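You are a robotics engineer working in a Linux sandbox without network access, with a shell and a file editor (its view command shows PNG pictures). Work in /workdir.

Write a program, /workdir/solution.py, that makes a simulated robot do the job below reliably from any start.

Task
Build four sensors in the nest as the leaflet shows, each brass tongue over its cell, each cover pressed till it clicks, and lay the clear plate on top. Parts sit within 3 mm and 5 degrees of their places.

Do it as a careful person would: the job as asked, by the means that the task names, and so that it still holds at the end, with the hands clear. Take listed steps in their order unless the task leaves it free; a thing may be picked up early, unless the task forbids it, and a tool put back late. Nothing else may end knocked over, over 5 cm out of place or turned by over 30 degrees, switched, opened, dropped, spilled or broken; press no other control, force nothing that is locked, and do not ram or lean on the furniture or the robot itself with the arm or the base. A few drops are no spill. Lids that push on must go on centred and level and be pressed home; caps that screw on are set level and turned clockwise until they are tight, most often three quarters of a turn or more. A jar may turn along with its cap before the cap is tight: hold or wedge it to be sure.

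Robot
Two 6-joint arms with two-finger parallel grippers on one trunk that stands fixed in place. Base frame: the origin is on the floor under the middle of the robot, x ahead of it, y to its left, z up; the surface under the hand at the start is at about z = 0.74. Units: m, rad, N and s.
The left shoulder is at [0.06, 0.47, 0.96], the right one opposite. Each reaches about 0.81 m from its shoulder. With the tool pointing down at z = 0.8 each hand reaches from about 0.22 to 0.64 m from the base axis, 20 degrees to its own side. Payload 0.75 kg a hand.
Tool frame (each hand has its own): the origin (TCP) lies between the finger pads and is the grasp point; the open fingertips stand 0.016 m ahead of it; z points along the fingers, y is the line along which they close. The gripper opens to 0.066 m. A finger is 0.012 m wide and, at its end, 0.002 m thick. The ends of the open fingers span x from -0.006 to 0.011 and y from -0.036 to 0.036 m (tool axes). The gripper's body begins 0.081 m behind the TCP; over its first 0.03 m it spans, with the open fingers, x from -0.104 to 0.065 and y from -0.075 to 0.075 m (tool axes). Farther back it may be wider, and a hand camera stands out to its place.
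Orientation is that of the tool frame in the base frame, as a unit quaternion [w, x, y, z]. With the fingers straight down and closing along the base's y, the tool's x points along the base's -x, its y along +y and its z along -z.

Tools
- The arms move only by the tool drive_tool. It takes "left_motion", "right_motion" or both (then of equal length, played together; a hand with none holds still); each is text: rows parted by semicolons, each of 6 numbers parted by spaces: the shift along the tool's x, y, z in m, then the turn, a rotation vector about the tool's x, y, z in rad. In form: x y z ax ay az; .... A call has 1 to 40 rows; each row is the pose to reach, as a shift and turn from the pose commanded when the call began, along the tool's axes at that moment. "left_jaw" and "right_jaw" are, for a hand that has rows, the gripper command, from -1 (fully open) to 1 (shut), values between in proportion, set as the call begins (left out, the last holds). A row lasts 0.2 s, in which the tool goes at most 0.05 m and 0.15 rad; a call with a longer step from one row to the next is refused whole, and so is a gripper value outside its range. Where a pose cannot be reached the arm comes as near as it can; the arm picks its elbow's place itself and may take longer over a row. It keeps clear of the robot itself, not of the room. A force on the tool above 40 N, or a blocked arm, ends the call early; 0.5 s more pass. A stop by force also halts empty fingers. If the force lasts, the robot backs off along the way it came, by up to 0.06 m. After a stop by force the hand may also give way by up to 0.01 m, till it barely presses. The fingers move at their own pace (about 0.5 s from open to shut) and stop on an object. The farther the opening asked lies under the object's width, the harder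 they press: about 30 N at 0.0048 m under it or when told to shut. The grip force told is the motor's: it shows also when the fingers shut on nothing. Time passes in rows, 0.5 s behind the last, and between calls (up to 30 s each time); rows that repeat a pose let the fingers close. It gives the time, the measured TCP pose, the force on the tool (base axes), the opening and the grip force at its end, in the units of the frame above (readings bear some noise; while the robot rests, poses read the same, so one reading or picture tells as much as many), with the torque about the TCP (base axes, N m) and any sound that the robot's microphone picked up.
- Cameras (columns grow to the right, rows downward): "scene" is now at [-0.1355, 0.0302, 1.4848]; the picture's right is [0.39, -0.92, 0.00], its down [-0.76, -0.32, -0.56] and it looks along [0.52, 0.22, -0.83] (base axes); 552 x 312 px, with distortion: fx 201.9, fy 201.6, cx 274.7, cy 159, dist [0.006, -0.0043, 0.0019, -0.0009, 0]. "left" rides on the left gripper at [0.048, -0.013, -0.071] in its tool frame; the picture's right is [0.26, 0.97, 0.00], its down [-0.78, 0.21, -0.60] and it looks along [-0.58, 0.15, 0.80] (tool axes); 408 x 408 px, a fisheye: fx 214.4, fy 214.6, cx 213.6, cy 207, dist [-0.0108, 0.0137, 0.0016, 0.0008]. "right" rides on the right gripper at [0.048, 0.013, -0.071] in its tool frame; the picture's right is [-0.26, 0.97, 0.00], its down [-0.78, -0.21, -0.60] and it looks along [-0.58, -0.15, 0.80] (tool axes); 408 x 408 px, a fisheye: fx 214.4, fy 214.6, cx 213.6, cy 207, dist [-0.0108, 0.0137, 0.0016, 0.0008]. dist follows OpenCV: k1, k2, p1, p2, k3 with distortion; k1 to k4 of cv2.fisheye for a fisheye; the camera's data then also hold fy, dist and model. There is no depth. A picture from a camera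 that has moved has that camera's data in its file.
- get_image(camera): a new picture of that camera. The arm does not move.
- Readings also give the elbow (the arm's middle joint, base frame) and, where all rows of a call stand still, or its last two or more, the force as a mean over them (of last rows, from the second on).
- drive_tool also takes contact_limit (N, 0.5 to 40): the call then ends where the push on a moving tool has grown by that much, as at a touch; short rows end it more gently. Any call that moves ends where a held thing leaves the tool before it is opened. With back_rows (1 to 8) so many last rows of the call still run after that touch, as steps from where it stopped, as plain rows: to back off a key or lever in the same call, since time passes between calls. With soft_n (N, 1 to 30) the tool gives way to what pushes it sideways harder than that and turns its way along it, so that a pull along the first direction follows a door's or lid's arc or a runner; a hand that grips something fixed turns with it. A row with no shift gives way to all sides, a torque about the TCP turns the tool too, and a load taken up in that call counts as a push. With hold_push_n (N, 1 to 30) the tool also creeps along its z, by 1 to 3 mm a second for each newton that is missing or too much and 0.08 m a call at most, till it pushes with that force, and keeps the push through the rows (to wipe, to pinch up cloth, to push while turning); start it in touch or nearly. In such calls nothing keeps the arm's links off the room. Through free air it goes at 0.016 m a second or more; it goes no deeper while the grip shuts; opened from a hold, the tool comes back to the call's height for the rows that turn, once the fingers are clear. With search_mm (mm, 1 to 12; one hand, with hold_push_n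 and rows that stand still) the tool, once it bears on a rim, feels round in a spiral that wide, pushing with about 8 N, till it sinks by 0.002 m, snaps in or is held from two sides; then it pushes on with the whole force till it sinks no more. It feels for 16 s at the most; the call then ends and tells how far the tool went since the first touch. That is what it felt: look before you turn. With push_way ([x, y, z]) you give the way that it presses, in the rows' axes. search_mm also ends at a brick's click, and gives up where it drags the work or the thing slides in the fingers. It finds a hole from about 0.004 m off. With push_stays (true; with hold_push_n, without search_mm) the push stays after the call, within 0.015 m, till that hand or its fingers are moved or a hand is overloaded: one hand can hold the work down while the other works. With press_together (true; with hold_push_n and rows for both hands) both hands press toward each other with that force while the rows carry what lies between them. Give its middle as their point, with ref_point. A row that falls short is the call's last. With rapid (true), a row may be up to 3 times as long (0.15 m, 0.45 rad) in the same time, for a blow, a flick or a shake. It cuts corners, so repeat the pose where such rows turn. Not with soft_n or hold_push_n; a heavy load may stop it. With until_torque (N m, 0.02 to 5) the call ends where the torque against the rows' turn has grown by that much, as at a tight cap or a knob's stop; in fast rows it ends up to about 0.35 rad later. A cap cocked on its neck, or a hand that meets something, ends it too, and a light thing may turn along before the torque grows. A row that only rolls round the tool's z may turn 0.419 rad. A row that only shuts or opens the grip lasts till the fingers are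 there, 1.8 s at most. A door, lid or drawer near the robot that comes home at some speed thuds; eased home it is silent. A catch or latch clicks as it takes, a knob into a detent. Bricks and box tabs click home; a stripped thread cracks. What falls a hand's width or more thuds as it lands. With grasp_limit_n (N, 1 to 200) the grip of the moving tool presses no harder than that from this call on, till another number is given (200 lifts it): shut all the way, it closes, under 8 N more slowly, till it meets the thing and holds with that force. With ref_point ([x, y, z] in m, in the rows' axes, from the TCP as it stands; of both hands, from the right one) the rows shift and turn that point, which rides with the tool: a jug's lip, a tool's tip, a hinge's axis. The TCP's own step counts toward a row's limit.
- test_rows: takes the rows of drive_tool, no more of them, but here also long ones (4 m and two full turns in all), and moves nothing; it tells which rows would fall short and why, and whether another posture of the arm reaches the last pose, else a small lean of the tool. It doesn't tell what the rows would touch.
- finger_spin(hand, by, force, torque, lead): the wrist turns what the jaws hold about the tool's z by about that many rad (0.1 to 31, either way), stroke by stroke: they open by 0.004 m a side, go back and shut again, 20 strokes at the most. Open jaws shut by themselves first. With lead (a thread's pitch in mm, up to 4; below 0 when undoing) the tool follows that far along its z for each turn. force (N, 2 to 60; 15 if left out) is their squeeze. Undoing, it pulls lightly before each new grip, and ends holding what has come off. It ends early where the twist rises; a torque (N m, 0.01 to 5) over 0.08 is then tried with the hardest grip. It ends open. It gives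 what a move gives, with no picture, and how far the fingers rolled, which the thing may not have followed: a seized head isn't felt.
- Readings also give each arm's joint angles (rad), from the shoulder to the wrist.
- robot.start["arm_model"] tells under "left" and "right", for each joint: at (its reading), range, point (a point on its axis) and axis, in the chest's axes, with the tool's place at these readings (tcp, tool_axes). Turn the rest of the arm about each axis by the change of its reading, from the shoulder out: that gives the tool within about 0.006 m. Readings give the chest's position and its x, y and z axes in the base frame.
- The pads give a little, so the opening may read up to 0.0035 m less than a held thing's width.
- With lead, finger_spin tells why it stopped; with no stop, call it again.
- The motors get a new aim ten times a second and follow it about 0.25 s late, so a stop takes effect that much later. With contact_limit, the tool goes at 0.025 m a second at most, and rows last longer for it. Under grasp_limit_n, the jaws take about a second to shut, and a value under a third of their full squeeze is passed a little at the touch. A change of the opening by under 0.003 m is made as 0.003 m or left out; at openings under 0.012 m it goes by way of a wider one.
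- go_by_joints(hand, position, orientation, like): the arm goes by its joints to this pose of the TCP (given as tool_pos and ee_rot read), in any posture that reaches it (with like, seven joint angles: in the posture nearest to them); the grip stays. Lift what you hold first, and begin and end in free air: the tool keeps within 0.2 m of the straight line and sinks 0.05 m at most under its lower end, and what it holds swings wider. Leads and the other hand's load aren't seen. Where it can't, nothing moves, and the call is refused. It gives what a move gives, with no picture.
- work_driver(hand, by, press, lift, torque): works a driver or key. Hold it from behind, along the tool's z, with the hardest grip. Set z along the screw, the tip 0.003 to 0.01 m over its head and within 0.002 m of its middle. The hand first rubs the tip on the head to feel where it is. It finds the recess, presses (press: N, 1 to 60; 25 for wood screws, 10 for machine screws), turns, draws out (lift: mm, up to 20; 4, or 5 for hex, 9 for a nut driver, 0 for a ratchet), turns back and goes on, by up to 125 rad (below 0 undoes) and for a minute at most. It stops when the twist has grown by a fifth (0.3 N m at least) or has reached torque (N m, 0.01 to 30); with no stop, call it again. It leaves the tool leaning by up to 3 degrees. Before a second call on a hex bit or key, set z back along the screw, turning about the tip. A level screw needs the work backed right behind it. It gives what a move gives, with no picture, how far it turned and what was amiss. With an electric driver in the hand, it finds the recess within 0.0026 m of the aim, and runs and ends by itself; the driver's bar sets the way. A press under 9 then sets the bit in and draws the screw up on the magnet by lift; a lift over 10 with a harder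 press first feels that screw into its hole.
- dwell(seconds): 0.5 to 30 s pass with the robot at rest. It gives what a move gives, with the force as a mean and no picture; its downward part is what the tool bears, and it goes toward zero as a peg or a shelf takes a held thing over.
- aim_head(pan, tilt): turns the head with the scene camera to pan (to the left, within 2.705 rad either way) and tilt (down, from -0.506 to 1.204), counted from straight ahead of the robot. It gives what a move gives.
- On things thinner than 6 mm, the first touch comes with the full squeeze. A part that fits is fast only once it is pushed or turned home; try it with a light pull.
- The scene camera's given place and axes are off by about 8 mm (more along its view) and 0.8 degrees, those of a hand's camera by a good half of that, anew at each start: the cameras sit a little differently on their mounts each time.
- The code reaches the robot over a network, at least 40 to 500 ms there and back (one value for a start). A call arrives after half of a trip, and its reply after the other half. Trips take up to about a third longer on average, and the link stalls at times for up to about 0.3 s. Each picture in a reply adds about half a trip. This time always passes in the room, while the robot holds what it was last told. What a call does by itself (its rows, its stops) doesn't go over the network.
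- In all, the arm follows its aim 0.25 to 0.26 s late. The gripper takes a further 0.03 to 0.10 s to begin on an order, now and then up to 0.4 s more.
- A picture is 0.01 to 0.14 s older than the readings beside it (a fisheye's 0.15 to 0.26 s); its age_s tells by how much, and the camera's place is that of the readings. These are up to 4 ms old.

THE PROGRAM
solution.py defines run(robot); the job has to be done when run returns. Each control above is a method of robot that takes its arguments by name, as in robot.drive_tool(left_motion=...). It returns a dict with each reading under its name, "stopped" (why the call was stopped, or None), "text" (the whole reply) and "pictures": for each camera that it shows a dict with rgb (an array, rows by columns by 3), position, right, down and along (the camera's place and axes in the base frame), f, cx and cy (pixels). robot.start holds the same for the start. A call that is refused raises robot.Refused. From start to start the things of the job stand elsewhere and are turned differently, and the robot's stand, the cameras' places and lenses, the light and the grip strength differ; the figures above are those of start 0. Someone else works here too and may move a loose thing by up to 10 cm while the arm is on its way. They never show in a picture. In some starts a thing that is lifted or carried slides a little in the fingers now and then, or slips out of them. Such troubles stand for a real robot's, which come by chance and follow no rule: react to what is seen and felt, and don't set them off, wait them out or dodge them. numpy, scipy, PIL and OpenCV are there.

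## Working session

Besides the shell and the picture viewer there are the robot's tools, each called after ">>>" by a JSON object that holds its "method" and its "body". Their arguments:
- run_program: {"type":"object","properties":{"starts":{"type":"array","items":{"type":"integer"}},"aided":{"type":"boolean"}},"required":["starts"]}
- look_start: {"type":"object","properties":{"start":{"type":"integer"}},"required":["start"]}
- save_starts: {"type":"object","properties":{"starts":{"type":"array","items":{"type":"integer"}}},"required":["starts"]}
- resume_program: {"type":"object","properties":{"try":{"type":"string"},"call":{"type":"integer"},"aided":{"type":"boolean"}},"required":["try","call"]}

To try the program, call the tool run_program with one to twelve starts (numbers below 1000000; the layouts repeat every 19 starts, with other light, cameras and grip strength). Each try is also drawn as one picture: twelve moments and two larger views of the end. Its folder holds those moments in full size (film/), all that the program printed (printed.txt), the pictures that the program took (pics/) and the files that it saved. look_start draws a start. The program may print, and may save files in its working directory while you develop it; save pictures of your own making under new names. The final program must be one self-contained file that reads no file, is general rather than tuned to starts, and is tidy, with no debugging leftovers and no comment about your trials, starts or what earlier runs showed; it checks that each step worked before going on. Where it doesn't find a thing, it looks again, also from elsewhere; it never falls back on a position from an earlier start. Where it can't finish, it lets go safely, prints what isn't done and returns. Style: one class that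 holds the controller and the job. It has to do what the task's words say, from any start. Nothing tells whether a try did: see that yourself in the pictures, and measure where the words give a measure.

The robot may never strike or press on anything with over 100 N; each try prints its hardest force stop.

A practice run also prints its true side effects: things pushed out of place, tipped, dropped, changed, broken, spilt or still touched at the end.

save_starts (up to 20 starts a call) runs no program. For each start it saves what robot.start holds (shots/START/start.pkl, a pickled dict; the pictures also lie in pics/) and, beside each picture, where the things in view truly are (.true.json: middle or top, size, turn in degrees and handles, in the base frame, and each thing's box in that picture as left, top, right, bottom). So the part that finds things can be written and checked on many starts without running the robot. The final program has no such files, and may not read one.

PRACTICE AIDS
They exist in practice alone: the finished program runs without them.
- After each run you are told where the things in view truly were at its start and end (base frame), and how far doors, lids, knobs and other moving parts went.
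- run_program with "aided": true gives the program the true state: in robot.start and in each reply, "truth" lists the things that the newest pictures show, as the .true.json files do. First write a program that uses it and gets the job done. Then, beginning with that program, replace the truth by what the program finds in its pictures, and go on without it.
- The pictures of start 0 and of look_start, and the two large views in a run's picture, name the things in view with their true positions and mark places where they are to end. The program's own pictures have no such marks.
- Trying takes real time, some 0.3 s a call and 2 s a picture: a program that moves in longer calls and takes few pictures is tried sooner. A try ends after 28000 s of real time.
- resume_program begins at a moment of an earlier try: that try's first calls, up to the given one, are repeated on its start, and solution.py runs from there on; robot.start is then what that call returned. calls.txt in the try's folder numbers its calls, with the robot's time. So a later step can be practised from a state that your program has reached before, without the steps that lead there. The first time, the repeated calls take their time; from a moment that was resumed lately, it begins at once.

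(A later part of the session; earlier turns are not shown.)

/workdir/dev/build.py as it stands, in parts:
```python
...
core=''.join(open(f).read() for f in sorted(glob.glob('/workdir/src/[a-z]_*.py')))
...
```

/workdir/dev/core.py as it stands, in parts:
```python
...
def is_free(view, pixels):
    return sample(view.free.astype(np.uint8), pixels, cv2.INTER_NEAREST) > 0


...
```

```bash
cd /workdir && sed -n 1,270p src/g_job.py
```

```text
    # ------------------------------------------------------------ knowing where things are

    def assembly(self):
        """The nest with all that sits in it, in its own axes."""
        pieces = [SHAPES["nest"]]
        for sensor in self.sensors:
            for kind in sensor:
                if kind in ("shell", "cover") or kind != "plate" and "cover" not in sensor:
                    pieces.append(moved(SHAPES[kind], sensor[kind] if kind == "shell" else sensor["shell"] @ sensor[kind]))
        return joined(pieces)

    def seat(self, kind, pocket):
        """The pose that a part has when it is home."""
        if kind == "plate":
            return self.nest.T @ SEATS[kind].T
        return self.nest.T @ (POCKETS[pocket] if kind == "shell" else self.sensors[pocket]["shell"] @ SEATS[kind].T)

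    def obstacles(self, but=None):
        return joined([moved(self.assembly(), self.nest.T)]
                      + [moved(SHAPES[part.kind], part.T) for part in self.loose if part is not but])

    def open_ground(self):
        """The map's cells on and round the mat that no known thing covers."""
        near = (map_distance(self.mat) < 0.1) & (np.abs(MAP[..., 0] - self.far_edge + 0.19) < 0.195)
        return near & (map_distance(map_outline(self.obstacles().solids)) > 4 * MM)

    def count(self, kind):
        """How many parts of a kind have no known place."""
        known = sum(kind in sensor for sensor in self.sensors) + sum(part.kind == kind for part in self.loose)
        return KINDS[kind].count - known

    def note_loose(self, kind, T):
        self.loose.append(Record(kind=kind, T=T, moves=0, misfit=False))

    def forget(self, part):
        self.loose = [other for other in self.loose if other is not part]

    def discover(self, views, kind):
        """Looks for the missing parts of a kind on the open ground that these views show."""
        places = blobs(views, kind, self.mat_height, self.open_ground())
        for tilts, enough in ((LEVEL, KINDS[kind].sure), (TILTS, KINDS[kind].sure * 0.75)):
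            for place in places[:14 if tilts is LEVEL else self.count(kind) + 5]:
                if self.count(kind) and self.open_ground()[map_cell(place)]:
                    found = identify(views, kind, place, self.mat_height, tilts)
                    if found.score > enough and self.open_ground()[map_cell(found.T[:3, 3])]:
                        self.note_loose(kind, found.T)

    def discover_on_nest(self, views, kind, point):
        """Looks for a part that has fallen on or against the nest near a point."""
        traits, ground = KINDS[kind], self.nest.T[2, 3] + 8 * MM - KINDS[kind].rest
        near = map_distance(map_outline(moved(self.assembly(), self.nest.T).solids)) < 0.02
        places = ring(point[:2] + grid(*[(0.05, 1.8 * traits.reach)] * 2), ground + traits.blob[0] * MM)
        places = sorted(places[near[map_cell(places)]], key=lambda place: norm(place - point))
        known = [self.seat(kind, pocket) for pocket, sensor in enumerate(self.sensors) if kind in sensor]
        known += [part.T for part in self.loose if part.kind == kind]
        if kind == "cover":
            known += [self.seat("shell", pocket) for pocket in range(len(POCKETS))]
        for tilts in (LEVEL, TILTS):
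            fits = [identify(views, kind, place, ground, tilts) for place in places[:None if tilts is LEVEL else 12]]
            found = best_of(found for found in fits if found.score and all(norm(found.T[:3, 3] - T[:3, 3]) > 5 * MM for T in known))
            if found.score > traits.sure * 0.8:
                return self.note_loose(kind, found.T)

    def take_stock(self, views):
        """Maps the mat and finds the parts on it."""
        shares = colour_map(views, self.mat_height)
        if self.mat is None:
            self.mat = mat_outline(shares)
            self.far_edge = MAP[self.mat][:, 0].max() + 0.015
        self.taken = cv2.morphologyEx((shares[..., MAT] < 0.5).astype(np.uint8), cv2.MORPH_OPEN, np.ones((2, 2), np.uint8)) > 0
        for kind in KINDS:
            self.discover(views, kind)

    def seek(self, kind, point):
        """Looks from all round for a part that went missing near a point."""
        point, wanted = np.r_[point[:2], self.mat_height], self.count(kind)
        views = list(self.look_at(self.nearest_arm(point), point, ALL_ROUND))
        self.discover(views, kind)
        if self.count(kind) == wanted:
            self.discover_on_nest(views, kind, point)

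    def seek_everywhere(self):
        """Surveys the whole bench anew."""
        views = [view for arm in self.arms for view in self.survey(arm)]
        self.surveys += 1
        self.loose = [part for part in self.loose if part.T[2, 3] > self.nest.T[2, 3]]
        self.take_stock(views)

    def seek_nest(self):
        """Finds the nest again after it was moved."""
        shape, point = self.assembly(), self.nest.T[:3, 3]
        turns = [levelled(self.nest.T) @ about(2, yaw * DEG) for yaw in range(-40, 41, 4)]
        shifts, cov = grid((0.12, 6 * MM), (0.12, 6 * MM), (0, 1)), spread(0.01, 3 * MM, 0.01, 0.05)
        for view in self.look_at(self.nearest_arm(point), point, ALL_ROUND):
            others = self.held_solids(view)
            found = best_of(fit([view], shape, T, cov, (10, 8, 6, 4, 3, 2, 2), others=others)
                            for T in search(view, shape, turns, shifts, 3.0, 8, others))
            if found.score > NEST_SURE:
                self.nest.T, self.nest_lost = found.T, False
                return
        raise CannotFinish("the nest was not found again")

    def relocate(self, views, part, radius):
        """Fits a loose part near where it was last seen."""
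        shape, others, fits = SHAPES[part.kind], self.obstacles(but=part).solids, []
        shifts = grid((radius, 2 * MM), (radius, 2 * MM), (2 * MM, 2 * MM))
        for expected, tilt, bonus in [(levelled(part.T), 0.008, 0.04)] * bool(slope_of(part.T) < 0.09) + [(part.T, 0.12, 0)]:
            turns = [expected @ about(2, turn) for turn in ((0,) if part.kind == "cell" else (-0.06, 0, 0.06))]
            for T in search(views[-1], shape, turns, shifts, others=others):
                found = fit(views, shape, T, spread(radius, 3 * MM, tilt, 0.1), (5, 4, 3, 2, 2), expected, others, 0.5 * MM)
                fits.append((judged(found, views, part.kind).score + bonus, found))
        _, found = max(fits, key=lambda pair: pair[0])
        tries = sum(norm(attempt.place - part.T[:3, 3]) < 0.01 for attempt in self.attempts)
        if found.score < KINDS[part.kind].sure * max(0.85 - 0.1 * tries, 0.5):
            self.lose(part, part.T[:3, 3], f"a {part.kind} is not where it was")
        part.T = found.T
        return found

    def lose(self, part, point, why):
        self.forget(part)
        self.missing.append((part.kind, point))
        raise Mishap(why)

    def track_nest(self, view, radius):
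        """Measures the nest's pose anew, as this arm in this posture finds it."""
        shape, others = self.assembly(), self.held_solids(view)
        cov = spread(radius, radius / 2, radius * 2, radius * 3)
        starts = search(view, shape, [self.nest.T], grid((radius, radius / 4), (radius, radius / 4), (0, 1)), 2.0, 2, others)
        found = best_of(fit([view], shape, T, cov, (7, 5, 3, 2, 2), self.nest.T, others) for T in starts)
        if found.score < NEST_SURE * 0.8:
            self.nest_lost = True
            raise Mishap("the nest is not where it was")
        self.nest.T = found.T
        return found

    def track_shell(self, view, pocket, doubt):
        """Measures how a shell sits within the play of its pocket."""
        sensor, around = self.sensors[pocket], self.obstacles().solids
        T = self.nest.T @ sensor["shell"]
        others = around + self.held_solids(view)
        found = fit([view], SHAPES["shell"], T, spread(doubt, 0.2 * MM, 0.002, doubt * 20), (3, 2, 2), others=others)
        if found.score > 0.25:
            within = inverse(self.nest.T) @ found.T
            sensor["shell"] = flat(*within[:2, 3], 0, yaw_of(within))
        return found

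    @staticmethod
    def held_solids(view):
        held = view.arm.held
        if held is None or held.kind == "plate":
            return []
        return moved_solids(SHAPES[held.kind].solids, view.T @ inverse(view.arm.mount) @ held.grip)

    def holds(self, arm):
        return arm.held.width - 6 * MM < self.gap(arm) < arm.held.width + 2 * MM

    def track_held(self, view):
        """Measures how the part sits in the fingers; it may have slid since the last look."""
        arm, part = view.arm, view.arm.held
        tool, shape = view.T @ inverse(arm.mount), SHAPES[part.kind]
        swivel = 0.1 if part.rough else 0.02 if part.kind == "plate" else 0.008
        roll = dict(module=0.08, cell=0.04).get(part.kind, 0.02)
        cov = slide_spread(part.grip, (1.5 * MM, 0.3 * MM, 1.5 * MM, max(roll, swivel), 0.05, swivel))
        between = Record(**{**vars(view), "free": view.between, "blurred": {}})
        fingers = moved_solids(finger_shape(part.width).solids, tool)
        found = fit([between], shape, tool @ part.grip, cov, (5, 4, 3, 2, 2), others=fingers)
        pitched = [tool @ pose(TIP) @ about(1, pitch) @ pose(-TIP) @ part.grip for pitch in np.arange(-0.3, 0.31, 0.06)]
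        slides = grid((9 * MM, 1.5 * MM), (0, 1), (6 * MM, 2 * MM)) @ tool[:3, :3].T
        slid = best_of(fit([between], shape, T, cov, (4, 3, 2, 2), others=fingers)
                       for T in search(between, shape, pitched, slides, 1.0, others=fingers))
        found = slid if slid.score > found.score + 0.05 else found
        if found.score < 0.18 or not self.holds(arm):
            raise Mishap(f"the {part.kind} does not sit well in the fingers")
        part.grip = inverse(tool) @ found.T
        return found

    # ------------------------------------------------------------ planning

    def has_room(self, T, gap, obstacles):
        """Whether the open gripper keeps clear of everything at this pose and just above it."""
        fingers = finger_shape(round(gap, 3))
        points, body = apply(T, fingers.at), apply(T, GRIPPER_BODY.at)
        floor = [self.mat_height - MAT_THICKNESS * ~self.mat[map_cell(p)] for p in (points, body)]
        if (points[:, 2] - floor[0]).min() < -3 * MM or (body[:, 2] - floor[1]).min() < 10 * MM:
            return False
        if (body[:, 0] - 0.4 * (body[:, 2] - self.mat_height)).max() > self.far_edge:
            return False
        return all(distance_between(fingers, S, obstacles) > 0.5 * MM and distance_between(GRIPPER_BODY, S, obstacles) > 7 * MM
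                   for S in (T, raised(T, 5 * MM)))

    def options(self, kind, T, rough):
        """All grips of a part at this pose that an arm can reach, the easiest first."""
        grips = [grip for grip in GRIPS[kind] if rough or not grip.rough]
        tools = T @ np.array([grip.T for grip in grips])
        found = [Record(arm=arm, grip=grip, T=tool, cost=cost) for arm in self.arms
                 for grip, tool, cost in zip(grips, tools, strain(arm, tools)) if cost < np.inf]
        return sorted(found, key=lambda option: option.cost + option.grip.cost)

    def roomy(self, options, kind, T, but, opening, most):
        """The first so many options that leave the gripper room."""
        obstacles, good = joined([self.obstacles(but), moved(SHAPES[kind], T)]), []
        for option in options:
            if len(good) < most and self.has_room(option.T, option.grip.width + opening, obstacles):
                good.append(option)
        return good

    def wariness(self, part, arm, T):
        """The cost of taking a part in a way that has been tried on it at this place before."""
        return sum(0.3 + 0.9 * (attempt.arm is arm and norm(change(attempt.T, T)[3:]) < 0.15)
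                   for attempt in self.attempts if norm(attempt.place - part.T[:3, 3]) < 0.01)

    def plan_direct(self, part, pocket, endings, opening):
        """The easiest way to take a part with a grip that also serves at its seat."""
        plans = []
        for T in look_alikes(part.kind, part.T):
            for end in endings:
                cost = float(strain(end.arm, T @ end.grip.T)) + end.cost + end.grip.cost
                if cost < np.inf:
                    plans.append(Record(part=part, pocket=pocket, arm=end.arm, grip=end.grip, source=T, T=T @ end.grip.T, relay=None,
                                        opening=opening, cost=cost + self.wariness(part, end.arm, T @ end.grip.T)))
        return self.roomy(sorted(plans, key=lambda plan: plan.cost), part.kind, part.T, part, opening, 1)

    def free_places(self, kind):
        """The poses in which a part could be laid on the mat, and how far each keeps from other things."""
        shape = SHAPES[kind]
        room = map_distance(self.taken | ~self.mat | map_outline(self.obstacles().solids))
        spots = MAP[::5, ::5][room[::5, ::5] > 0.016]
        poses = np.array([flat(x, y, self.mat_height, yaw * DEG) for x, y in spots for yaw in range(0, 360, 20)]).reshape(-1, 4, 4)
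        outline = np.c_[shape.at, np.ones(len(shape.at))][::max(1, len(shape.at) // 80)]
        margin = room[map_cell((poses @ outline.T).transpose(0, 2, 1))].min(1)
        return poses[margin > 7 * MM], margin[margin > 7 * MM]

    def plan_relay(self, part, pocket, endings, opening):
        """A way to lay a part down on the mat where a grip that serves at its seat can take it."""
        starts = self.roomy(self.options(part.kind, part.T, True), part.kind, part.T, part, opening, 16)
        poses, margin = self.free_places(part.kind)
        if not (starts and len(poses)):
            return []
        lay = np.array([strain(s.arm, poses @ s.grip.T) + s.cost + s.grip.cost + self.wariness(part, s.arm, s.T) for s in starts])
        turns = look_alikes(part.kind, np.eye(4))[::3 if part.kind == "cell" else 1]
        takes = [(end, turn) for end in endings[:24] for turn in turns]
        take = np.array([strain(end.arm, poses @ turn @ end.grip.T) + end.cost + end.grip.cost for end, turn in takes])
        total = lay.min(0) + take.min(0) + 0.02 / margin
        for k in np.argsort(total)[:60]:
            start, (end, turn), T = starts[lay[:, k].argmin()], takes[take[:, k].argmin()], poses[k]
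            both = [Record(T=T @ start.grip.T, grip=start.grip), Record(T=T @ turn @ end.grip.T, grip=end.grip)]
            if total[k] < np.inf and len(self.roomy(both, part.kind, T, part, OPEN_WIDE + 6 * MM, 2)) == 2:
                return [Record(part=part, pocket=pocket, arm=start.arm, grip=start.grip, source=part.T, T=start.T,
                               relay=T, opening=opening, cost=total[k] + RELAY_COST + 2 * part.moves)]
        return []

    def plan(self, kind, pockets):
        """The easiest move that brings a loose part of this kind to one of these pockets, or toward it."""
        parts, endings = [part for part in self.loose if part.kind == kind], {}
        parts = [part for part in parts if part.T[2, 3] > self.nest.T[2, 3] - 2 * MM] or parts
        for pocket in pockets:
            T = raised(self.seat(kind, pocket), min(SEATS[kind].entry * 0.6, 3 * MM))
            on_seat = next((part for part in parts if norm(part.T[:3, 3] - T[:3, 3]) < 0.04), None)
            endings[pocket] = self.roomy(self.options(kind, T, False), kind, T, on_seat, OPEN_NARROW, 60)
        tasks = [(part, pocket, endings[pocket]) for pocket in pockets for part in parts if endings[pocket]]
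        for opening in (OPEN_WIDE, OPEN_NARROW):
            plans = [plan for task in tasks for plan in self.plan_direct(*task, opening)]
            for task in tasks:
                if all(plan.cost > RELAY_COST + 3 and plan.relay is None for plan in plans):
                    plans += self.plan_relay(*task, opening)
            if plans:
                return min(plans, key=lambda plan: plan.cost)
        return None

    # ------------------------------------------------------------ handling parts
```

```bash
cd /workdir && sed -n 271,520p src/g_job.py; cat dev/hooks.py dev/wrap.py dev/rp.py dev/build.py dev/resume.py
```

```text
    def pick(self, plan):
        """Takes a loose part as planned."""
        arm, part, grip = plan.arm, plan.part, plan.grip
        part.T = plan.source
        self.attempts.append(Record(arm=arm, T=plan.T, place=part.T[:3, 3]))
        self.travel(arm, drawn_in(arm, raised(plan.T, 0.02) @ pose((0, 0, -0.035))), grip.width + plan.opening)
        views = [self.look(arm)]
        self.relocate(views, part, 16 * MM)
        if strain(arm, part.T @ grip.T) == np.inf or norm(change(plan.source, part.T) * (1, 1, 1, 0.05, 0.05, 0.05)) > 8 * MM:
            raise Mishap(f"the {part.kind} needs another grip")
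        self.glide(arm, raised(part.T @ grip.T, 14 * MM))
        views.append(self.look(arm))
        self.relocate(views, part, 4 * MM)
        T = part.T @ grip.T
        self.home_in(arm, raised(T, 8 * MM), PADS, (1.0,))
        self.home_in(arm, T, PADS, (0.7, 0.5, 0.5, 0.5))
        self.set_gap(arm, 0.0)
        slip = change(grip.T, inverse(part.T) @ self.tool(arm)) * (1, 0, 1, 0, 1, 0)
        part.grip, part.rough, part.width, arm.held = inverse(changed(grip.T, slip)), grip.rough, grip.width, part
        self.forget(part)
        if not self.holds(arm):
            self.release(arm)
            self.lose(part, part.T[:3, 3], f"the grip on a {part.kind} missed")
        if part.kind in ("shell", "module", "cover"):
            self.taken &= map_distance(map_outline(moved_solids(SHAPES[part.kind].solids, part.T))) > 12 * MM
        part.moves, part.misfit, self.snapped = part.moves + 1, False, False
        self.lift(arm, 0.02, 6 * MM)
        if not self.holds(arm):
            raise Mishap(f"the {part.kind} slipped")

    def release(self, arm):
        """Opens the fingers as far as there is room and draws them clear."""
        part, arm.held = arm.held, None
        part.T = self.tool(arm) @ part.grip
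        roomy = self.has_room(raised(self.tool(arm), 2.5 * MM), part.width + OPEN_WIDE + 3 * MM, self.obstacles())
        self.loose.append(part)
        self.set_gap(arm, part.width + (OPEN_WIDE if roomy else OPEN_NARROW))
        self.lift(arm, 16 * MM)
        self.glide(arm, drawn_in(arm, raised(self.tool(arm), 8 * MM) @ pose((0, 0, -0.015))), gap=WIDEST)

    def lay_down(self, arm, T):
        """Lays the held part on the mat."""
        part = arm.held
        self.travel(arm, drawn_in(arm, raised(T @ inverse(part.grip), 0.02)))
        with suppress(Mishap):
            self.track_held(self.look(arm))
        self.glide(arm, drawn_in(arm, raised(T @ inverse(part.grip), -2.5 * MM)), step=4 * MM)
        self.release(arm)
        part.T = flat(*part.T[:2, 3], self.mat_height, yaw_of(part.T))

    def put_aside(self, arm):
        """Lays the held part on the nearest free place on the mat, or else back where it was."""
        part = arm.held
        poses, margin = self.free_places(part.kind)
        tools, obstacles = poses @ inverse(part.grip), self.obstacles()
        cost = strain(arm, tools) + 0.02 / margin + 5 * norm(tools[:, :3, 3] - self.nest.T[:3, 3])
        self.lay_down(arm, next((poses[k] for k in np.argsort(cost)[:100] if cost[k] < np.inf
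                                 and self.has_room(raised(tools[k], 3 * MM), part.width + 2 * OPEN_WIDE, obstacles)), part.T))

    def sight_seat(self, arm, pocket, radius):
        """Measures the held part and its seat in one picture; gives the seat's pose."""
        view, part = self.look(arm), arm.held
        self.track_held(view)
        self.track_nest(view, radius)
        if part.kind not in ("shell", "plate"):
            self.track_shell(view, pocket, 0.3 * MM)
        seat = self.seat(part.kind, pocket)
        if not reachable(arm, raised(seat @ inverse(part.grip), SEATS[part.kind].entry)):
            raise Mishap(f"the {part.kind}'s seat is out of this grip's reach")
        return seat

    def insert(self, arm, pocket):
        """Lowers the held part into its seat; when it lands on a guide, it is lifted and tried again."""
        part, fits = arm.held, SEATS[arm.held.kind]
        self.travel(arm, self.aloft(arm, self.seat(part.kind, pocket) @ inverse(part.grip)))
        seat = self.sight_seat(arm, pocket, 8 * MM)
        self.glide(arm, drawn_in(arm, raised(seat @ inverse(part.grip), fits.entry + 10 * MM)))
        seat = self.sight_seat(arm, pocket, 3 * MM)
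        for attempt, aside in enumerate(AIMS):
            goal, ends = seat @ pose(aside * fits.play) @ inverse(part.grip), apply(part.grip, ENDS[part.kind])
            if attempt or norm(change(tool_pose(arm, arm.goal), goal)[3:5]) > 0.025:
                self.glide(arm, drawn_in(arm, raised(goal, fits.entry + 9 * MM)))
            self.home_in(arm, raised(goal, fits.entry + 2.5 * MM), ends)
            miss = apply(self.tool(arm), ends) - apply(goal, ends)
            self.nudge(arm, min(miss[:, 2].mean() + 1.5 * MM, 10 * MM), ends, -0.3 * miss, 0.7 * MM)
            seat = self.sight_seat(arm, pocket, 2 * MM)
            miss = misplacement(part.kind, seat, self.tool(arm) @ part.grip)
            if self.is_down(part.kind, miss, attempt):
                if miss[:, 2].min() > 1.3 * MM:
                    self.lift(arm, -miss[:, 2].min() - 0.5 * MM, 2 * MM)
                return
            self.lift(arm, 11 * MM)
        raise Mishap(f"the {part.kind} does not go in")

    def is_down(self, kind, miss, attempt):
        """Whether a part that misses its seat by so much is between its guides rather than on them."""
        if kind == "plate":
            return miss[:, 2].max() < SEATS[kind].entry - 4 * MM
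        return miss[:, 2].max() / SEATS[kind].entry + np.abs(miss[:, :2]).max() / SEATS[kind].play / 3 < 0.85 + 0.05 * attempt

    def measure_laid(self, views, part, pocket):
        """Fits a part that lies in or near its seat; gives how high and how far aside it lies, against the limits."""
        kind, fits, before = part.kind, SEATS[part.kind], self.nest.T
        self.track_nest(views[-1], 4 * MM)
        for view in views[:-1]:
            view.T = self.nest.T @ inverse(before) @ view.T
        seat, shape, others = self.seat(kind, pocket), SHAPES[kind], self.obstacles(but=part).solids
        cov, starts = spread(3 * MM, 3 * MM, 0.1, 0.1), [seat @ tilt for tilt in SLIGHT_TILTS]
        found = fit(views, shape, seat, cov, (4, 3, 2, 2), others=others, slack=0.2 * MM)
        other = best_of(fit(views, shape, T, cov, (4, 3, 2, 2), others=others, slack=0.2 * MM)
                        for T in search(views[-1], shape, starts, grid(*[(9 * MM, 1.5 * MM)] * 2, (3 * MM, 3 * MM)), 1.0, others=others))
        found = other if other.score > found.score + 0.03 else found
        part.T, miss = found.T, misplacement(kind, seat, found.T)
        found.excess = max(miss[:, 2].max() / min(0.6 * fits.entry, 3.5 * MM), np.abs(miss[:, :2]).max() / (fits.play + 1.1 * MM))
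        found.seen = found.score > KINDS[kind].sure * 0.55
        return found

    def confirm(self, arm, part, pocket, views):
        """Checks that a part sits in its seat, from more sides if one picture leaves doubt."""
        more = self.look_at(arm, self.seat(part.kind, pocket)[:3, 3], CLOSE_VIEWS)
        while True:
            found = self.measure_laid(views, part, pocket) if views else Record(seen=False)
            if found.seen and found.excess < (0.75 if len(views) == 1 else 0.85) or (view := next(more, None)) is None:
                break
            views.append(view)
        if not found.seen:
            self.lose(part, self.seat(part.kind, pocket)[:3, 3], f"the {part.kind} is not in its seat")
        if found.excess > 1 or part.kind == "cover" and not self.press_cover(pocket, part):
            part.misfit = True
            raise Mishap(f"the {part.kind} does not sit right")
        self.forget(part)
        if part.kind == "shell":
            within = inverse(self.nest.T) @ part.T
            self.sensors[pocket]["shell"] = flat(*within[:2, 3], 0, yaw_of(within))
            self.track_shell(views[-1], pocket, 1 * MM)
        else:
            self.sensors[pocket][part.kind] = COVER_HOME if part.kind == "cover" else SEATS[part.kind].T

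    def press_cover(self, pocket, part):
        """Presses the middle of a cover with the shut fingers, ever harder, until it clicks."""
        for _ in range(2):
            if self.snapped:
                break
            top, obstacles = apply(self.seat("cover", pocket), UP * 12 * MM), self.obstacles(but=part)
            ways = sorted(((strain(arm, T) + cost + 0.5 * arm.parked, arm, T) for arm in self.arms
                           for T, cost in pressing_poses(arm, top)), key=lambda way: way[0])
            _, arm, T = next((way for way in ways if way[0] < np.inf and self.has_room(way[2], 0.0, obstacles)), ways[0])
            self.travel(arm, drawn_in(arm, raised(T, 0.025)), 0.0)
            before = self.nest.T
            self.track_nest(self.look(arm), 4 * MM)
            T = self.nest.T @ inverse(before) @ T
            self.glide(arm, raised(T, 10 * MM))
            self.home_in(arm, raised(T, 4 * MM), PADS, (1.0, 0.6))
            self.lift(arm, -5 * MM)
            rest, give = joints_for(arm, arm.command), -jacobian(arm, self.joints(arm), TIP)[2] / STIFFNESS
            for force in PRESSES:
                if not self.snapped:
                    self.send(arm, [within_reach(rest + give * force)] * 3)
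            self.send(arm, [rest] * 2)
            self.lift(arm, 0.03, 8 * MM)
        return self.snapped

    # ------------------------------------------------------------ the job

    def steps_left(self):
        """The leaflet's steps that are still to do, each as a kind of part and the pockets that lack it."""
        steps = [(kind, [pocket for pocket in pockets if kind not in self.sensors[pocket]]) for kind, pockets in STEPS]
        return [(kind, lacking) for kind, lacking in steps if lacking]

    def install(self, kind, pockets):
        """Brings one part of this kind home in one of these pockets, or a stage nearer."""
        for part in self.loose:
            for pocket in pockets:
                seat = self.seat(kind, pocket)
                if part.kind == kind and not part.misfit and norm(part.T[:3, 3] - seat[:3, 3]) < 6 * MM:
                    return self.confirm(self.nearest_arm(seat[:3, 3]), part, pocket, [])
        plan = self.plan(kind, pockets)
        if plan is None:
            if self.surveys >= MOST_SURVEYS:
                raise CannotFinish(f"no {kind} can be brought to its place")
            return self.seek_everywhere()
        self.pick(plan)
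        if plan.relay is not None:
            if plan.part.moves > MOST_MOVES:
                raise CannotFinish(f"no grip brings the {kind} to its place")
            return self.lay_down(plan.arm, plan.relay)
        self.insert(plan.arm, plan.pocket)
        self.release(plan.arm)
        return self.confirm(plan.arm, plan.part, plan.pocket, [self.look(plan.arm)])

    def free_hands(self):
        """Brings both arms under control again and empties them."""
        for arm in self.arms:
            if arm.held is not None and (arm.dropped or not self.holds(arm)):
                self.missing.append((arm.held.kind, self.tool(arm)[:3, 3]))
                arm.held = None
            if arm.adrift:
                self.regain(arm)
        if self.nest_lost:
            self.seek_nest()
        for arm in self.arms:
            if arm.held is not None:
                self.put_aside(arm)

    def work(self):
        for _ in range(MOST_SETBACKS):
            try:
                self.free_hands()
                while self.missing:
                    self.seek(*self.missing.pop())
                while steps := self.steps_left():
                    self.install(*steps[0])
                return
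            except Mishap as mishap:
                print(f"Setback: {mishap}.")
        raise CannotFinish("too much went wrong")

    def withdraw(self):
        """Lays down what is held and takes both hands clear of the work."""
        self.nest_lost = False
        for _ in range(3):
            with suppress(Mishap, self.robot.Refused):
                self.free_hands()
                for arm in self.arms:
                    if not arm.parked:
                        self.park(arm)
                return

    def run(self):
        try:
            self.take_stock(self.get_bearings())
            self.work()
        except (CannotFinish, Mishap, self.robot.Refused) as reason:
            print(f"Stopping: {reason}.")
        self.withdraw()
        left = [f"{kind} in pocket {pocket + 1}" if kind != "plate" else kind for kind, pockets in self.steps_left() for pocket in pockets]
        print("Not done: " + ", ".join(left) + "." if left else "Four sensors are built and the plate lies on top.")


def run(robot):
    SensorBuilder(robot).run()
    def log(s, *a):
        line = '%4d ' % (len(s.robot.tape) - 1) + ' '.join(x if isinstance(x, str) else np.array2string(np.array(x), precision=1, floatmode='fixed') for x in a)
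        open('log.txt', 'a').write(line + '\n')
    def relocate(s, views, part, radius):
        T0 = part.T; _note(s, 'before', what=part.kind, view=views[-1].call, T=T0); r = super().relocate(views, part, radius)
        s.log('relocate', part.kind, '%.2f' % r.score, change(T0, part.T) * 1e3); _note(s, 'fit', what=part.kind, view=views[-1].call, T=part.T, how='relocate', score=r.score); return r
    def track_nest(s, view, radius):
        T0 = s.nest.T; r = super().track_nest(view, radius)
        s.log('nest %.2f %d' % (r.score, r.amount), change(T0, s.nest.T) * 1e3); _note(s, 'fit', what='nest', view=view.call, T=s.nest.T, how='nest', sensors=[dict(x) for x in s.sensors], score=r.score); return r
    def track_shell(s, view, pocket, doubt):
        r = super().track_shell(view, pocket, doubt)
        s.log('shell', str(pocket), '%.2f %d' % (r.score, r.amount), change(POCKETS[pocket], s.sensors[pocket]['shell'])[[0, 1, 5]] * 1e3); _note(s, 'fit', what='shell', view=view.call, T=r.T, how='shell', score=r.score); return r
    def track_held(s, view):
        p = view.arm.held; T0 = p.grip; r = super().track_held(view)
        s.log('held', p.kind, '%.2f %d' % (r.score, r.amount), change(T0, p.grip) * 1e3, 'gap %.1f' % (view.gap * 1e3), 'tip', apply(inverse(p.grip), TIP) * 1e3); _note(s, 'fit', what=p.kind, view=view.call, T=r.T, how='held', grip=p.grip, score=r.score); return r
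    def home_in(s, arm, T, points, *a, **kw):
        n = len(s.robot.tape); r = super().home_in(arm, T, points, *a, **kw)
        s.log('home', 'n=%d' % (len(s.robot.tape) - n), ((apply(s.tool(arm), points) - apply(T, points)) * 1e3)[:2].ravel()); return r
    def install(s, kind, pockets):
        s.robot.states[len(s.robot.tape) - 1] = _pk.dumps({k: v for k, v in vars(s).items() if k not in ('robot', 'reading')})
        try: return super().install(kind, pockets)
        except Mishap as e: s.log('MISHAP', str(e), 'gaps', [s.gap(a) * 1e3 for a in s.arms]); raise
    def is_down(s, kind, miss, attempt):
        r = super().is_down(kind, miss, attempt); s.log('DOWN?', kind, str(r), 'xy', np.abs(miss[:, :2]).max(0) * 1e3, 'z', miss[:, 2] * 1e3, s.true(kind)); return r
    def true(s, kind, T=None):
        arm = [a for a in s.arms if not a.parked][0]
        p = (s.tool(arm) @ arm.held.grip if T is None else T)[:3, 3]
        L = [r['truth'] for _, _, r in s.robot.tape[-6:] if r.get('truth')]
        L = [t for t in (L[-1] if L else []) if kind in t['name']]
        if not L: return ''
        t = min(L, key=lambda t: norm(np.array(t['centre'])[:2] - p[:2]))
        if norm(np.array(t['centre'])[:2] - p[:2]) > .04: return ''
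        return 'TRUE z %.1f..%.1f tilt %d' % (*(np.array(t['foot_top_z']) * 1e3 - 765 - SEATS[kind].T[2, 3] * 1e3), t['tilt'])
    def measure_laid(s, views, part, pocket):
        r = super().measure_laid(views, part, pocket)
        s.log('LAID', part.kind, str(pocket), 'views %d score %.2f excess %.2f' % (len(views), r.score, r.excess), change(s.seat(part.kind, pocket), r.T) * 1e3, s.true(part.kind, r.T)); _note(s, 'fit', what=part.kind, view=views[-1].call, T=r.T, how='laid', score=r.score); return r
    def press_cover(s, *a):
        r = super().press_cover(*a); s.log('PRESS', str(r)); return r
    def note_loose(s, kind, T):
        s.log('FOUND', kind, T[:3, 3] * 1e3, 'yaw %d slope %d' % (yaw_of(T) / DEG, slope_of(T) / DEG)); return super().note_loose(kind, T)
    def seek(s, kind, point):
        s.log('SEEK', kind, point * 1e3); return super().seek(kind, point)
    def seek_everywhere(s):
        s.log('RESURVEY'); return super().seek_everywhere()
    def plan(s, kind, pockets):
        p = super().plan(kind, pockets)
        if p: s.log('PLAN', kind, str(p.pocket), p.arm.name, 'relay' if p.relay is not None else '', 'rough' * p.grip.rough, 'narrow' * (p.opening < .007), 'lean %d' % (np.arctan2(-p.grip.T[2, 0], -p.grip.T[2, 2]) / DEG), 'cost %.1f' % p.cost, p.part.T[:3, 3] * 1e3, 'slope %d' % (slope_of(p.part.T) / DEG))
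        return p

# ---- development logger
import pickle as _pk, time as _time, traceback as _tb
_PLAIN = ('clock', 'chest position', 'chest axes', 'head pan, tilt')
class _Tape:
    def __init__(s, robot): s.r = robot; s.start = robot.start; s.Refused = robot.Refused; s.tape = [('start', {}, s.slim(robot.start))]; s.notes = []; s.states = {}; s.truth = robot.start.get('truth')
    def slim(s, d): return {k: ({c: {**{a: b for a, b in p.items() if a != 'rgb'}, 'png': cv2.imencode('.png', p['rgb'])[1]} for c, p in v.items() if c != 'scene'} if k == 'pictures' and v else v) for k, v in d.items()}
    def __getattr__(s, name):
        def call(**kw):
            out = getattr(s.r, name)(**kw); s.tape.append((name, kw, s.slim(out)))
            for line in out['text'].splitlines():
                if line.split(':')[0] not in _PLAIN and not line.startswith(('left', 'right', 'truth')): open('log.txt', 'a').write('%4d TEXT %s\n' % (len(s.tape) - 1, line[:200])) if name != 'get_image' else 0
            return out
        return call
def _note(b, kind, **kw): b.robot.notes.append(dict(kind=kind, call=len(b.robot.tape) - 1, **kw))
class _Dev(SensorBuilder):
    def follow(s, arm, path, *a, **kw):
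        q0 = s.joints(arm); out = super().follow(arm, path, *a, **kw)
        _note(s, 'move', arm=arm.name, q0=q0, goal=path[-1], before=path[-2] if len(path) > 1 else q0, cmd=joints_for(arm, arm.command) + arm.offset, q=s.joints(arm), held=arm.held and arm.held.kind, offset=arm.offset.copy(), n=len(path), ok=out)
        return out
    def look(s, arm):
        v = super().look(arm); v.call = len(s.robot.tape) - 1
        _note(s, 'look', arm=arm.name, q=v.q, gap=v.gap, T=v.T); return v
    def calibrate_mount(s, arm, views):
        m = arm.mount; r = super().calibrate_mount(arm, views); s.log('mount', arm.name, 'score %.2f' % r, change(np.eye(4), arm.mount @ inverse(m)) * 1e3); return r
    def calibrate_joints(s, sightings):
        r = super().calibrate_joints(sightings)
        s.log('calib rms %.2f' % r, [sum(v.arm is a for v, _, _ in sightings) for a in s.arms], 'nest', s.nest.T[:3, 3] * 1e3, yaw_of(s.nest.T) / DEG)
        _note(s, 'calib', arms={a.name: dict(offset=a.offset.copy(), mount=a.mount, seen_mount=a.seen_mount) for a in s.arms}, nest=s.nest.T, rms=r); return r
#DEVHOOKS
def run(robot):
    np.set_printoptions(suppress=True, linewidth=200); t = _Tape(robot); t0 = _time.time()
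    try: _Dev(t).run()
    except Exception: print(_tb.format_exc()[-700:])
    print('real %.0f s cpu %.0f' % (_time.time() - t0, _time.process_time()))
    _pk.dump(dict(tape=t.tape, notes=t.notes, states=t.states), open('tape.pkl', 'wb'))
"""offline helpers: load tapes, rebuild views, draw overlays"""
import sys,pickle,glob,time; sys.path.insert(0,'/workdir/dev')
from core import *
from PIL import Image
np.set_printoptions(precision=4,suppress=True,linewidth=190)
def load(run):
    d=pickle.load(open(glob.glob('/workdir/runs/%s/tape.pkl'%run)[0],'rb')); return d['tape'],d['notes']
def fat(r):
    if not r.get('pictures'): return r
    return {**r,'pictures':{c:{**p,'rgb':cv2.imdecode(p['png'],1)} for c,p in r['pictures'].items()}}
class Replay:
    Refused=type('Refused',(Exception,),{})
    def __init__(s,tape): s.tape=tape; s.k=0; s.start=fat(tape[0][2])
    def __getattr__(s,name):
        def call(**kw):
            s.k+=1; n,_,r=s.tape[s.k]; assert n==name,(s.k,n,name); return fat(r)
        return call
def builder(run):
    tape,notes=load(run); b=SensorBuilder(Replay(tape if (tape[0][2].get('pictures') or {}).get('left') else load('013_start5')[0])); b.notes=notes; b.tape=tape
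    c=[n for n in notes if n['kind']=='calib']
    if c:
        for a in b.arms: vars(a).update(c[-1]['arms'][a.name])
        b.nest=Record(kind='nest',T=c[-1]['nest']); b.mat_height=b.nest.T[2,3]-NEST_HEIGHT
    return b
def view_at(b,call):
    n=[n for n in b.notes if n['kind']=='look' and n['call']==call][0]
    v=make_view(fat(b.tape[call][2])['pictures'][n['arm']]); v.arm=[a for a in b.arms if a.name==n['arm']][0]; v.q=n['q']; v.gap=n['gap']; v.call=call
    return b.placed(v)
def all_views(b): return [view_at(b,n['call']) for n in b.notes if n['kind']=='look']
COL=[(255,0,255),(255,255,0),(0,255,0),(0,160,255)]
def overlay(v,items=(),s=1.0,crop=None,others=(),gain=1.0,text='',mask=False):
    im=np.clip(255*(v.rgb/255.)**(1/gain),0,255).astype(np.uint8)
    if mask: im[cv2.morphologyEx(v.free.astype(np.uint8),cv2.MORPH_GRADIENT,np.ones((2,2)))>0]=(255,0,0)
    im=cv2.resize(im,None,fx=s,fy=s,interpolation=cv2.INTER_CUBIC)
    for k,(m,T) in enumerate(items):
        i,w=edges_in_view(v,m,T,others)
        if len(i):
          for u in (project(v,apply(T,m.at[i]))+.5)*s-.5: cv2.circle(im,(int(u[0]*16),int(u[1]*16)),12,COL[k%4],-1,cv2.LINE_AA,4)
    if crop is not None:
        c,r=crop; c=project(v,np.array(c)[None])[0] if len(c)==3 else c; im=cv2.getRectSubPix(im,(int(round(2*r*s)),)*2,(float(int(c[0]*s)),float(int(c[1]*s))))
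    im=np.ascontiguousarray(im[::-1,::-1]); cv2.putText(im,text,(3,13),0,.45,(255,255,0),1,cv2.LINE_AA); return im
def show(ims,cols=4,name='m'):
    ims=list(ims); ims+=[np.zeros_like(ims[0])]*(-len(ims)%cols)
    Image.fromarray(np.vstack([np.hstack(ims[i:i+cols]) for i in range(0,len(ims),cols)])).save('/workdir/tmp/%s.png'%name)
NAMES={'sensor shell':'shell','button cell':'cell','radio module':'module','snap cover':'cover','weight plate':'plate','sensor nest':'nest'}
def truth_at(b,call):
    while not b.tape[call][2].get('truth'): call-=1
    T=b.tape[call][2]['truth']; T=T['things'] if isinstance(T,dict) else T; out=[]
    for t in T:
        k=NAMES[t['name']]; P=flat(*t['centre'],t['yaw']*DEG)@pose({'shell':(0,-.0205,-.012),'module':(.0075,0,-.004),'cell':(0,0,-.0025),'cover':(0,0,-.006),'plate':(0,0,-.017),'nest':(0,0,-.014)}[k])
        out.append(Record(kind=k,T=P,tilt=t['tilt']))
    return out
def calibrated(run):
    tape,notes=load(run); b=SensorBuilder(Replay(tape)); b.tape=tape; b.notes=notes; V=b.get_bearings(); return b,V
def state(run,call=None):
    st=pickle.load(open('/workdir/runs/%s/tape.pkl'%run,'rb'))['states']; b=builder(run)
    vars(b).update(pickle.loads(st[max(c for c in st if call is None or c<=call)])); return b
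import glob,sys,os
core=''.join(open(f).read() for f in sorted(glob.glob('/workdir/src/[a-z]_*.py')))
open('/workdir/dev/core.py','w').write(core)
if 'final' not in sys.argv:
    w=open('/workdir/dev/wrap.py').read()
    core+=w.replace('#DEVHOOKS',''.join(open(f).read() for f in sys.argv[1:]))
open('/workdir/solution.py','w').write(core); compile(core,'solution.py','exec'); print(len(core.splitlines()),'lines')
"""python3 dev/resume.py RUN [CALL]  -> lists checkpoints or writes dev/x_resume.py"""
import sys,pickle,base64,zlib
sys.path.insert(0,'/workdir/dev')
st=pickle.load(open('/workdir/runs/%s/tape.pkl'%sys.argv[1],'rb'))['states']
if len(sys.argv)<3:
    for c,s in st.items(): d=pickle.loads(s); print(c,sum(len(x) for x in d['sensors']),end=' | ')
else:
    blob=base64.b64encode(zlib.compress(st[int(sys.argv[2])])).decode()
    open('/workdir/dev/x_resume.py','w').write('''    def __init__(s, robot):
        import base64, zlib
        s.robot, s.reading = robot, robot.start; vars(s).update(_pk.loads(zlib.decompress(base64.b64decode("%s")))); s.recent = []
        _note(s, 'calib', arms={a.name: dict(offset=a.offset.copy(), mount=a.mount, seen_mount=a.seen_mount) for a in s.arms}, nest=s.nest.T, rms=0)
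    def get_bearings(s): return []
    def take_stock(s, views): pass
'''%blob)
```

```bash
cd /workdir && cat > dev/lint.py <<'EOF'
"""crude undefined-name / unused-name / unknown self attribute check on dev/core.py"""
import ast, builtins, sys, symtable, re
src=open(sys.argv[1] if len(sys.argv)>1 else '/workdir/dev/core.py').read(); tree=ast.parse(src)
top=symtable.symtable(src,'x','exec'); defined={s.get_name() for s in top.get_symbols() if s.is_assigned() or s.is_imported() or s.is_namespace()}
used=set()
def walk(t):
    for s in t.get_symbols():
        if s.is_referenced() and (s.is_global() or t is top):
            used.add(s.get_name())
            if s.get_name() not in defined and not hasattr(builtins,s.get_name()): print('undefined',s.get_name(),'in',t.get_name())
        if t is not top and t.get_type()=='function' and s.is_local() and not s.is_referenced() and s.get_name() not in('_','self') and not any(c.lookup(s.get_name()).is_free() for c in t.get_children() if s.get_name() in c.get_identifiers()): print('unused local',s.get_name(),'in',t.get_name())
    for c in t.get_children(): walk(c)
walk(top); print('unused globals',sorted(defined-used))
cls=[n for n in tree.body if isinstance(n,ast.ClassDef) and n.name=='SensorBuilder'][0]
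meths={n.name for n in cls.body if isinstance(n,ast.FunctionDef)}; st=set(); ld=set()
for n in ast.walk(cls):
    if isinstance(n,ast.Attribute) and isinstance(n.value,ast.Name) and n.value.id=='self': (st if isinstance(n.ctx,ast.Store) else ld).add(n.attr)
print('unknown self.',ld-st-meths,'unused methods',meths-ld-{'__init__','run'},'unused attrs',st-ld)
print('long lines',[i+1 for i,l in enumerate(src.splitlines()) if len(l)>132])
EOF
python3 dev/build.py dev/hooks.py && python3 dev/lint.py
```

```text
1724 lines
unused local T in loft
unused local .0 in genexpr
unused local .0 in genexpr
unused local back in moved_solids
unused local .0 in genexpr
unused local stem in shell_shape
unused local smooth in make_view
unused local .0 in genexpr
unused local .0 in genexpr
unused local .0 in genexpr
unused local others in fit
unused local .0 in genexpr
unused local others in search
unused local .0 in genexpr
unused local .0 in genexpr
unused local .0 in genexpr
unused local worth in blobs
unused local T in paint_match
unused local points in paint_match
unused local around in identify
unused local middle in identify
unused local .0 in genexpr
unused local .0 in genexpr
unused local T in look_alikes
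unused local .0 in genexpr
unused local .0 in genexpr
unused local .0 in genexpr
unused local .0 in genexpr
unused local .0 in genexpr
unused local .0 in genexpr
unused local .0 in genexpr
unused local but in obstacles
unused local .0 in genexpr
unused local .0 in genexpr
unused local part in forget
unused local views in discover_on_nest
unused local .0 in genexpr
unused local .0 in genexpr
unused local .0 in genexpr
unused local .0 in genexpr
unused local .0 in genexpr
unused local .0 in genexpr
unused local .0 in genexpr
unused local rough in options
unused local tools in options
unused local .0 in genexpr
unused local turns in plan_relay
unused local .0 in genexpr
unused local .0 in genexpr
unused local .0 in genexpr
unused local .0 in genexpr
unused local .0 in genexpr
unused local .0 in genexpr
unused globals ['run']
unknown self. set() unused methods set() unused attrs set()
long lines [1347, 1510, 1635]
```

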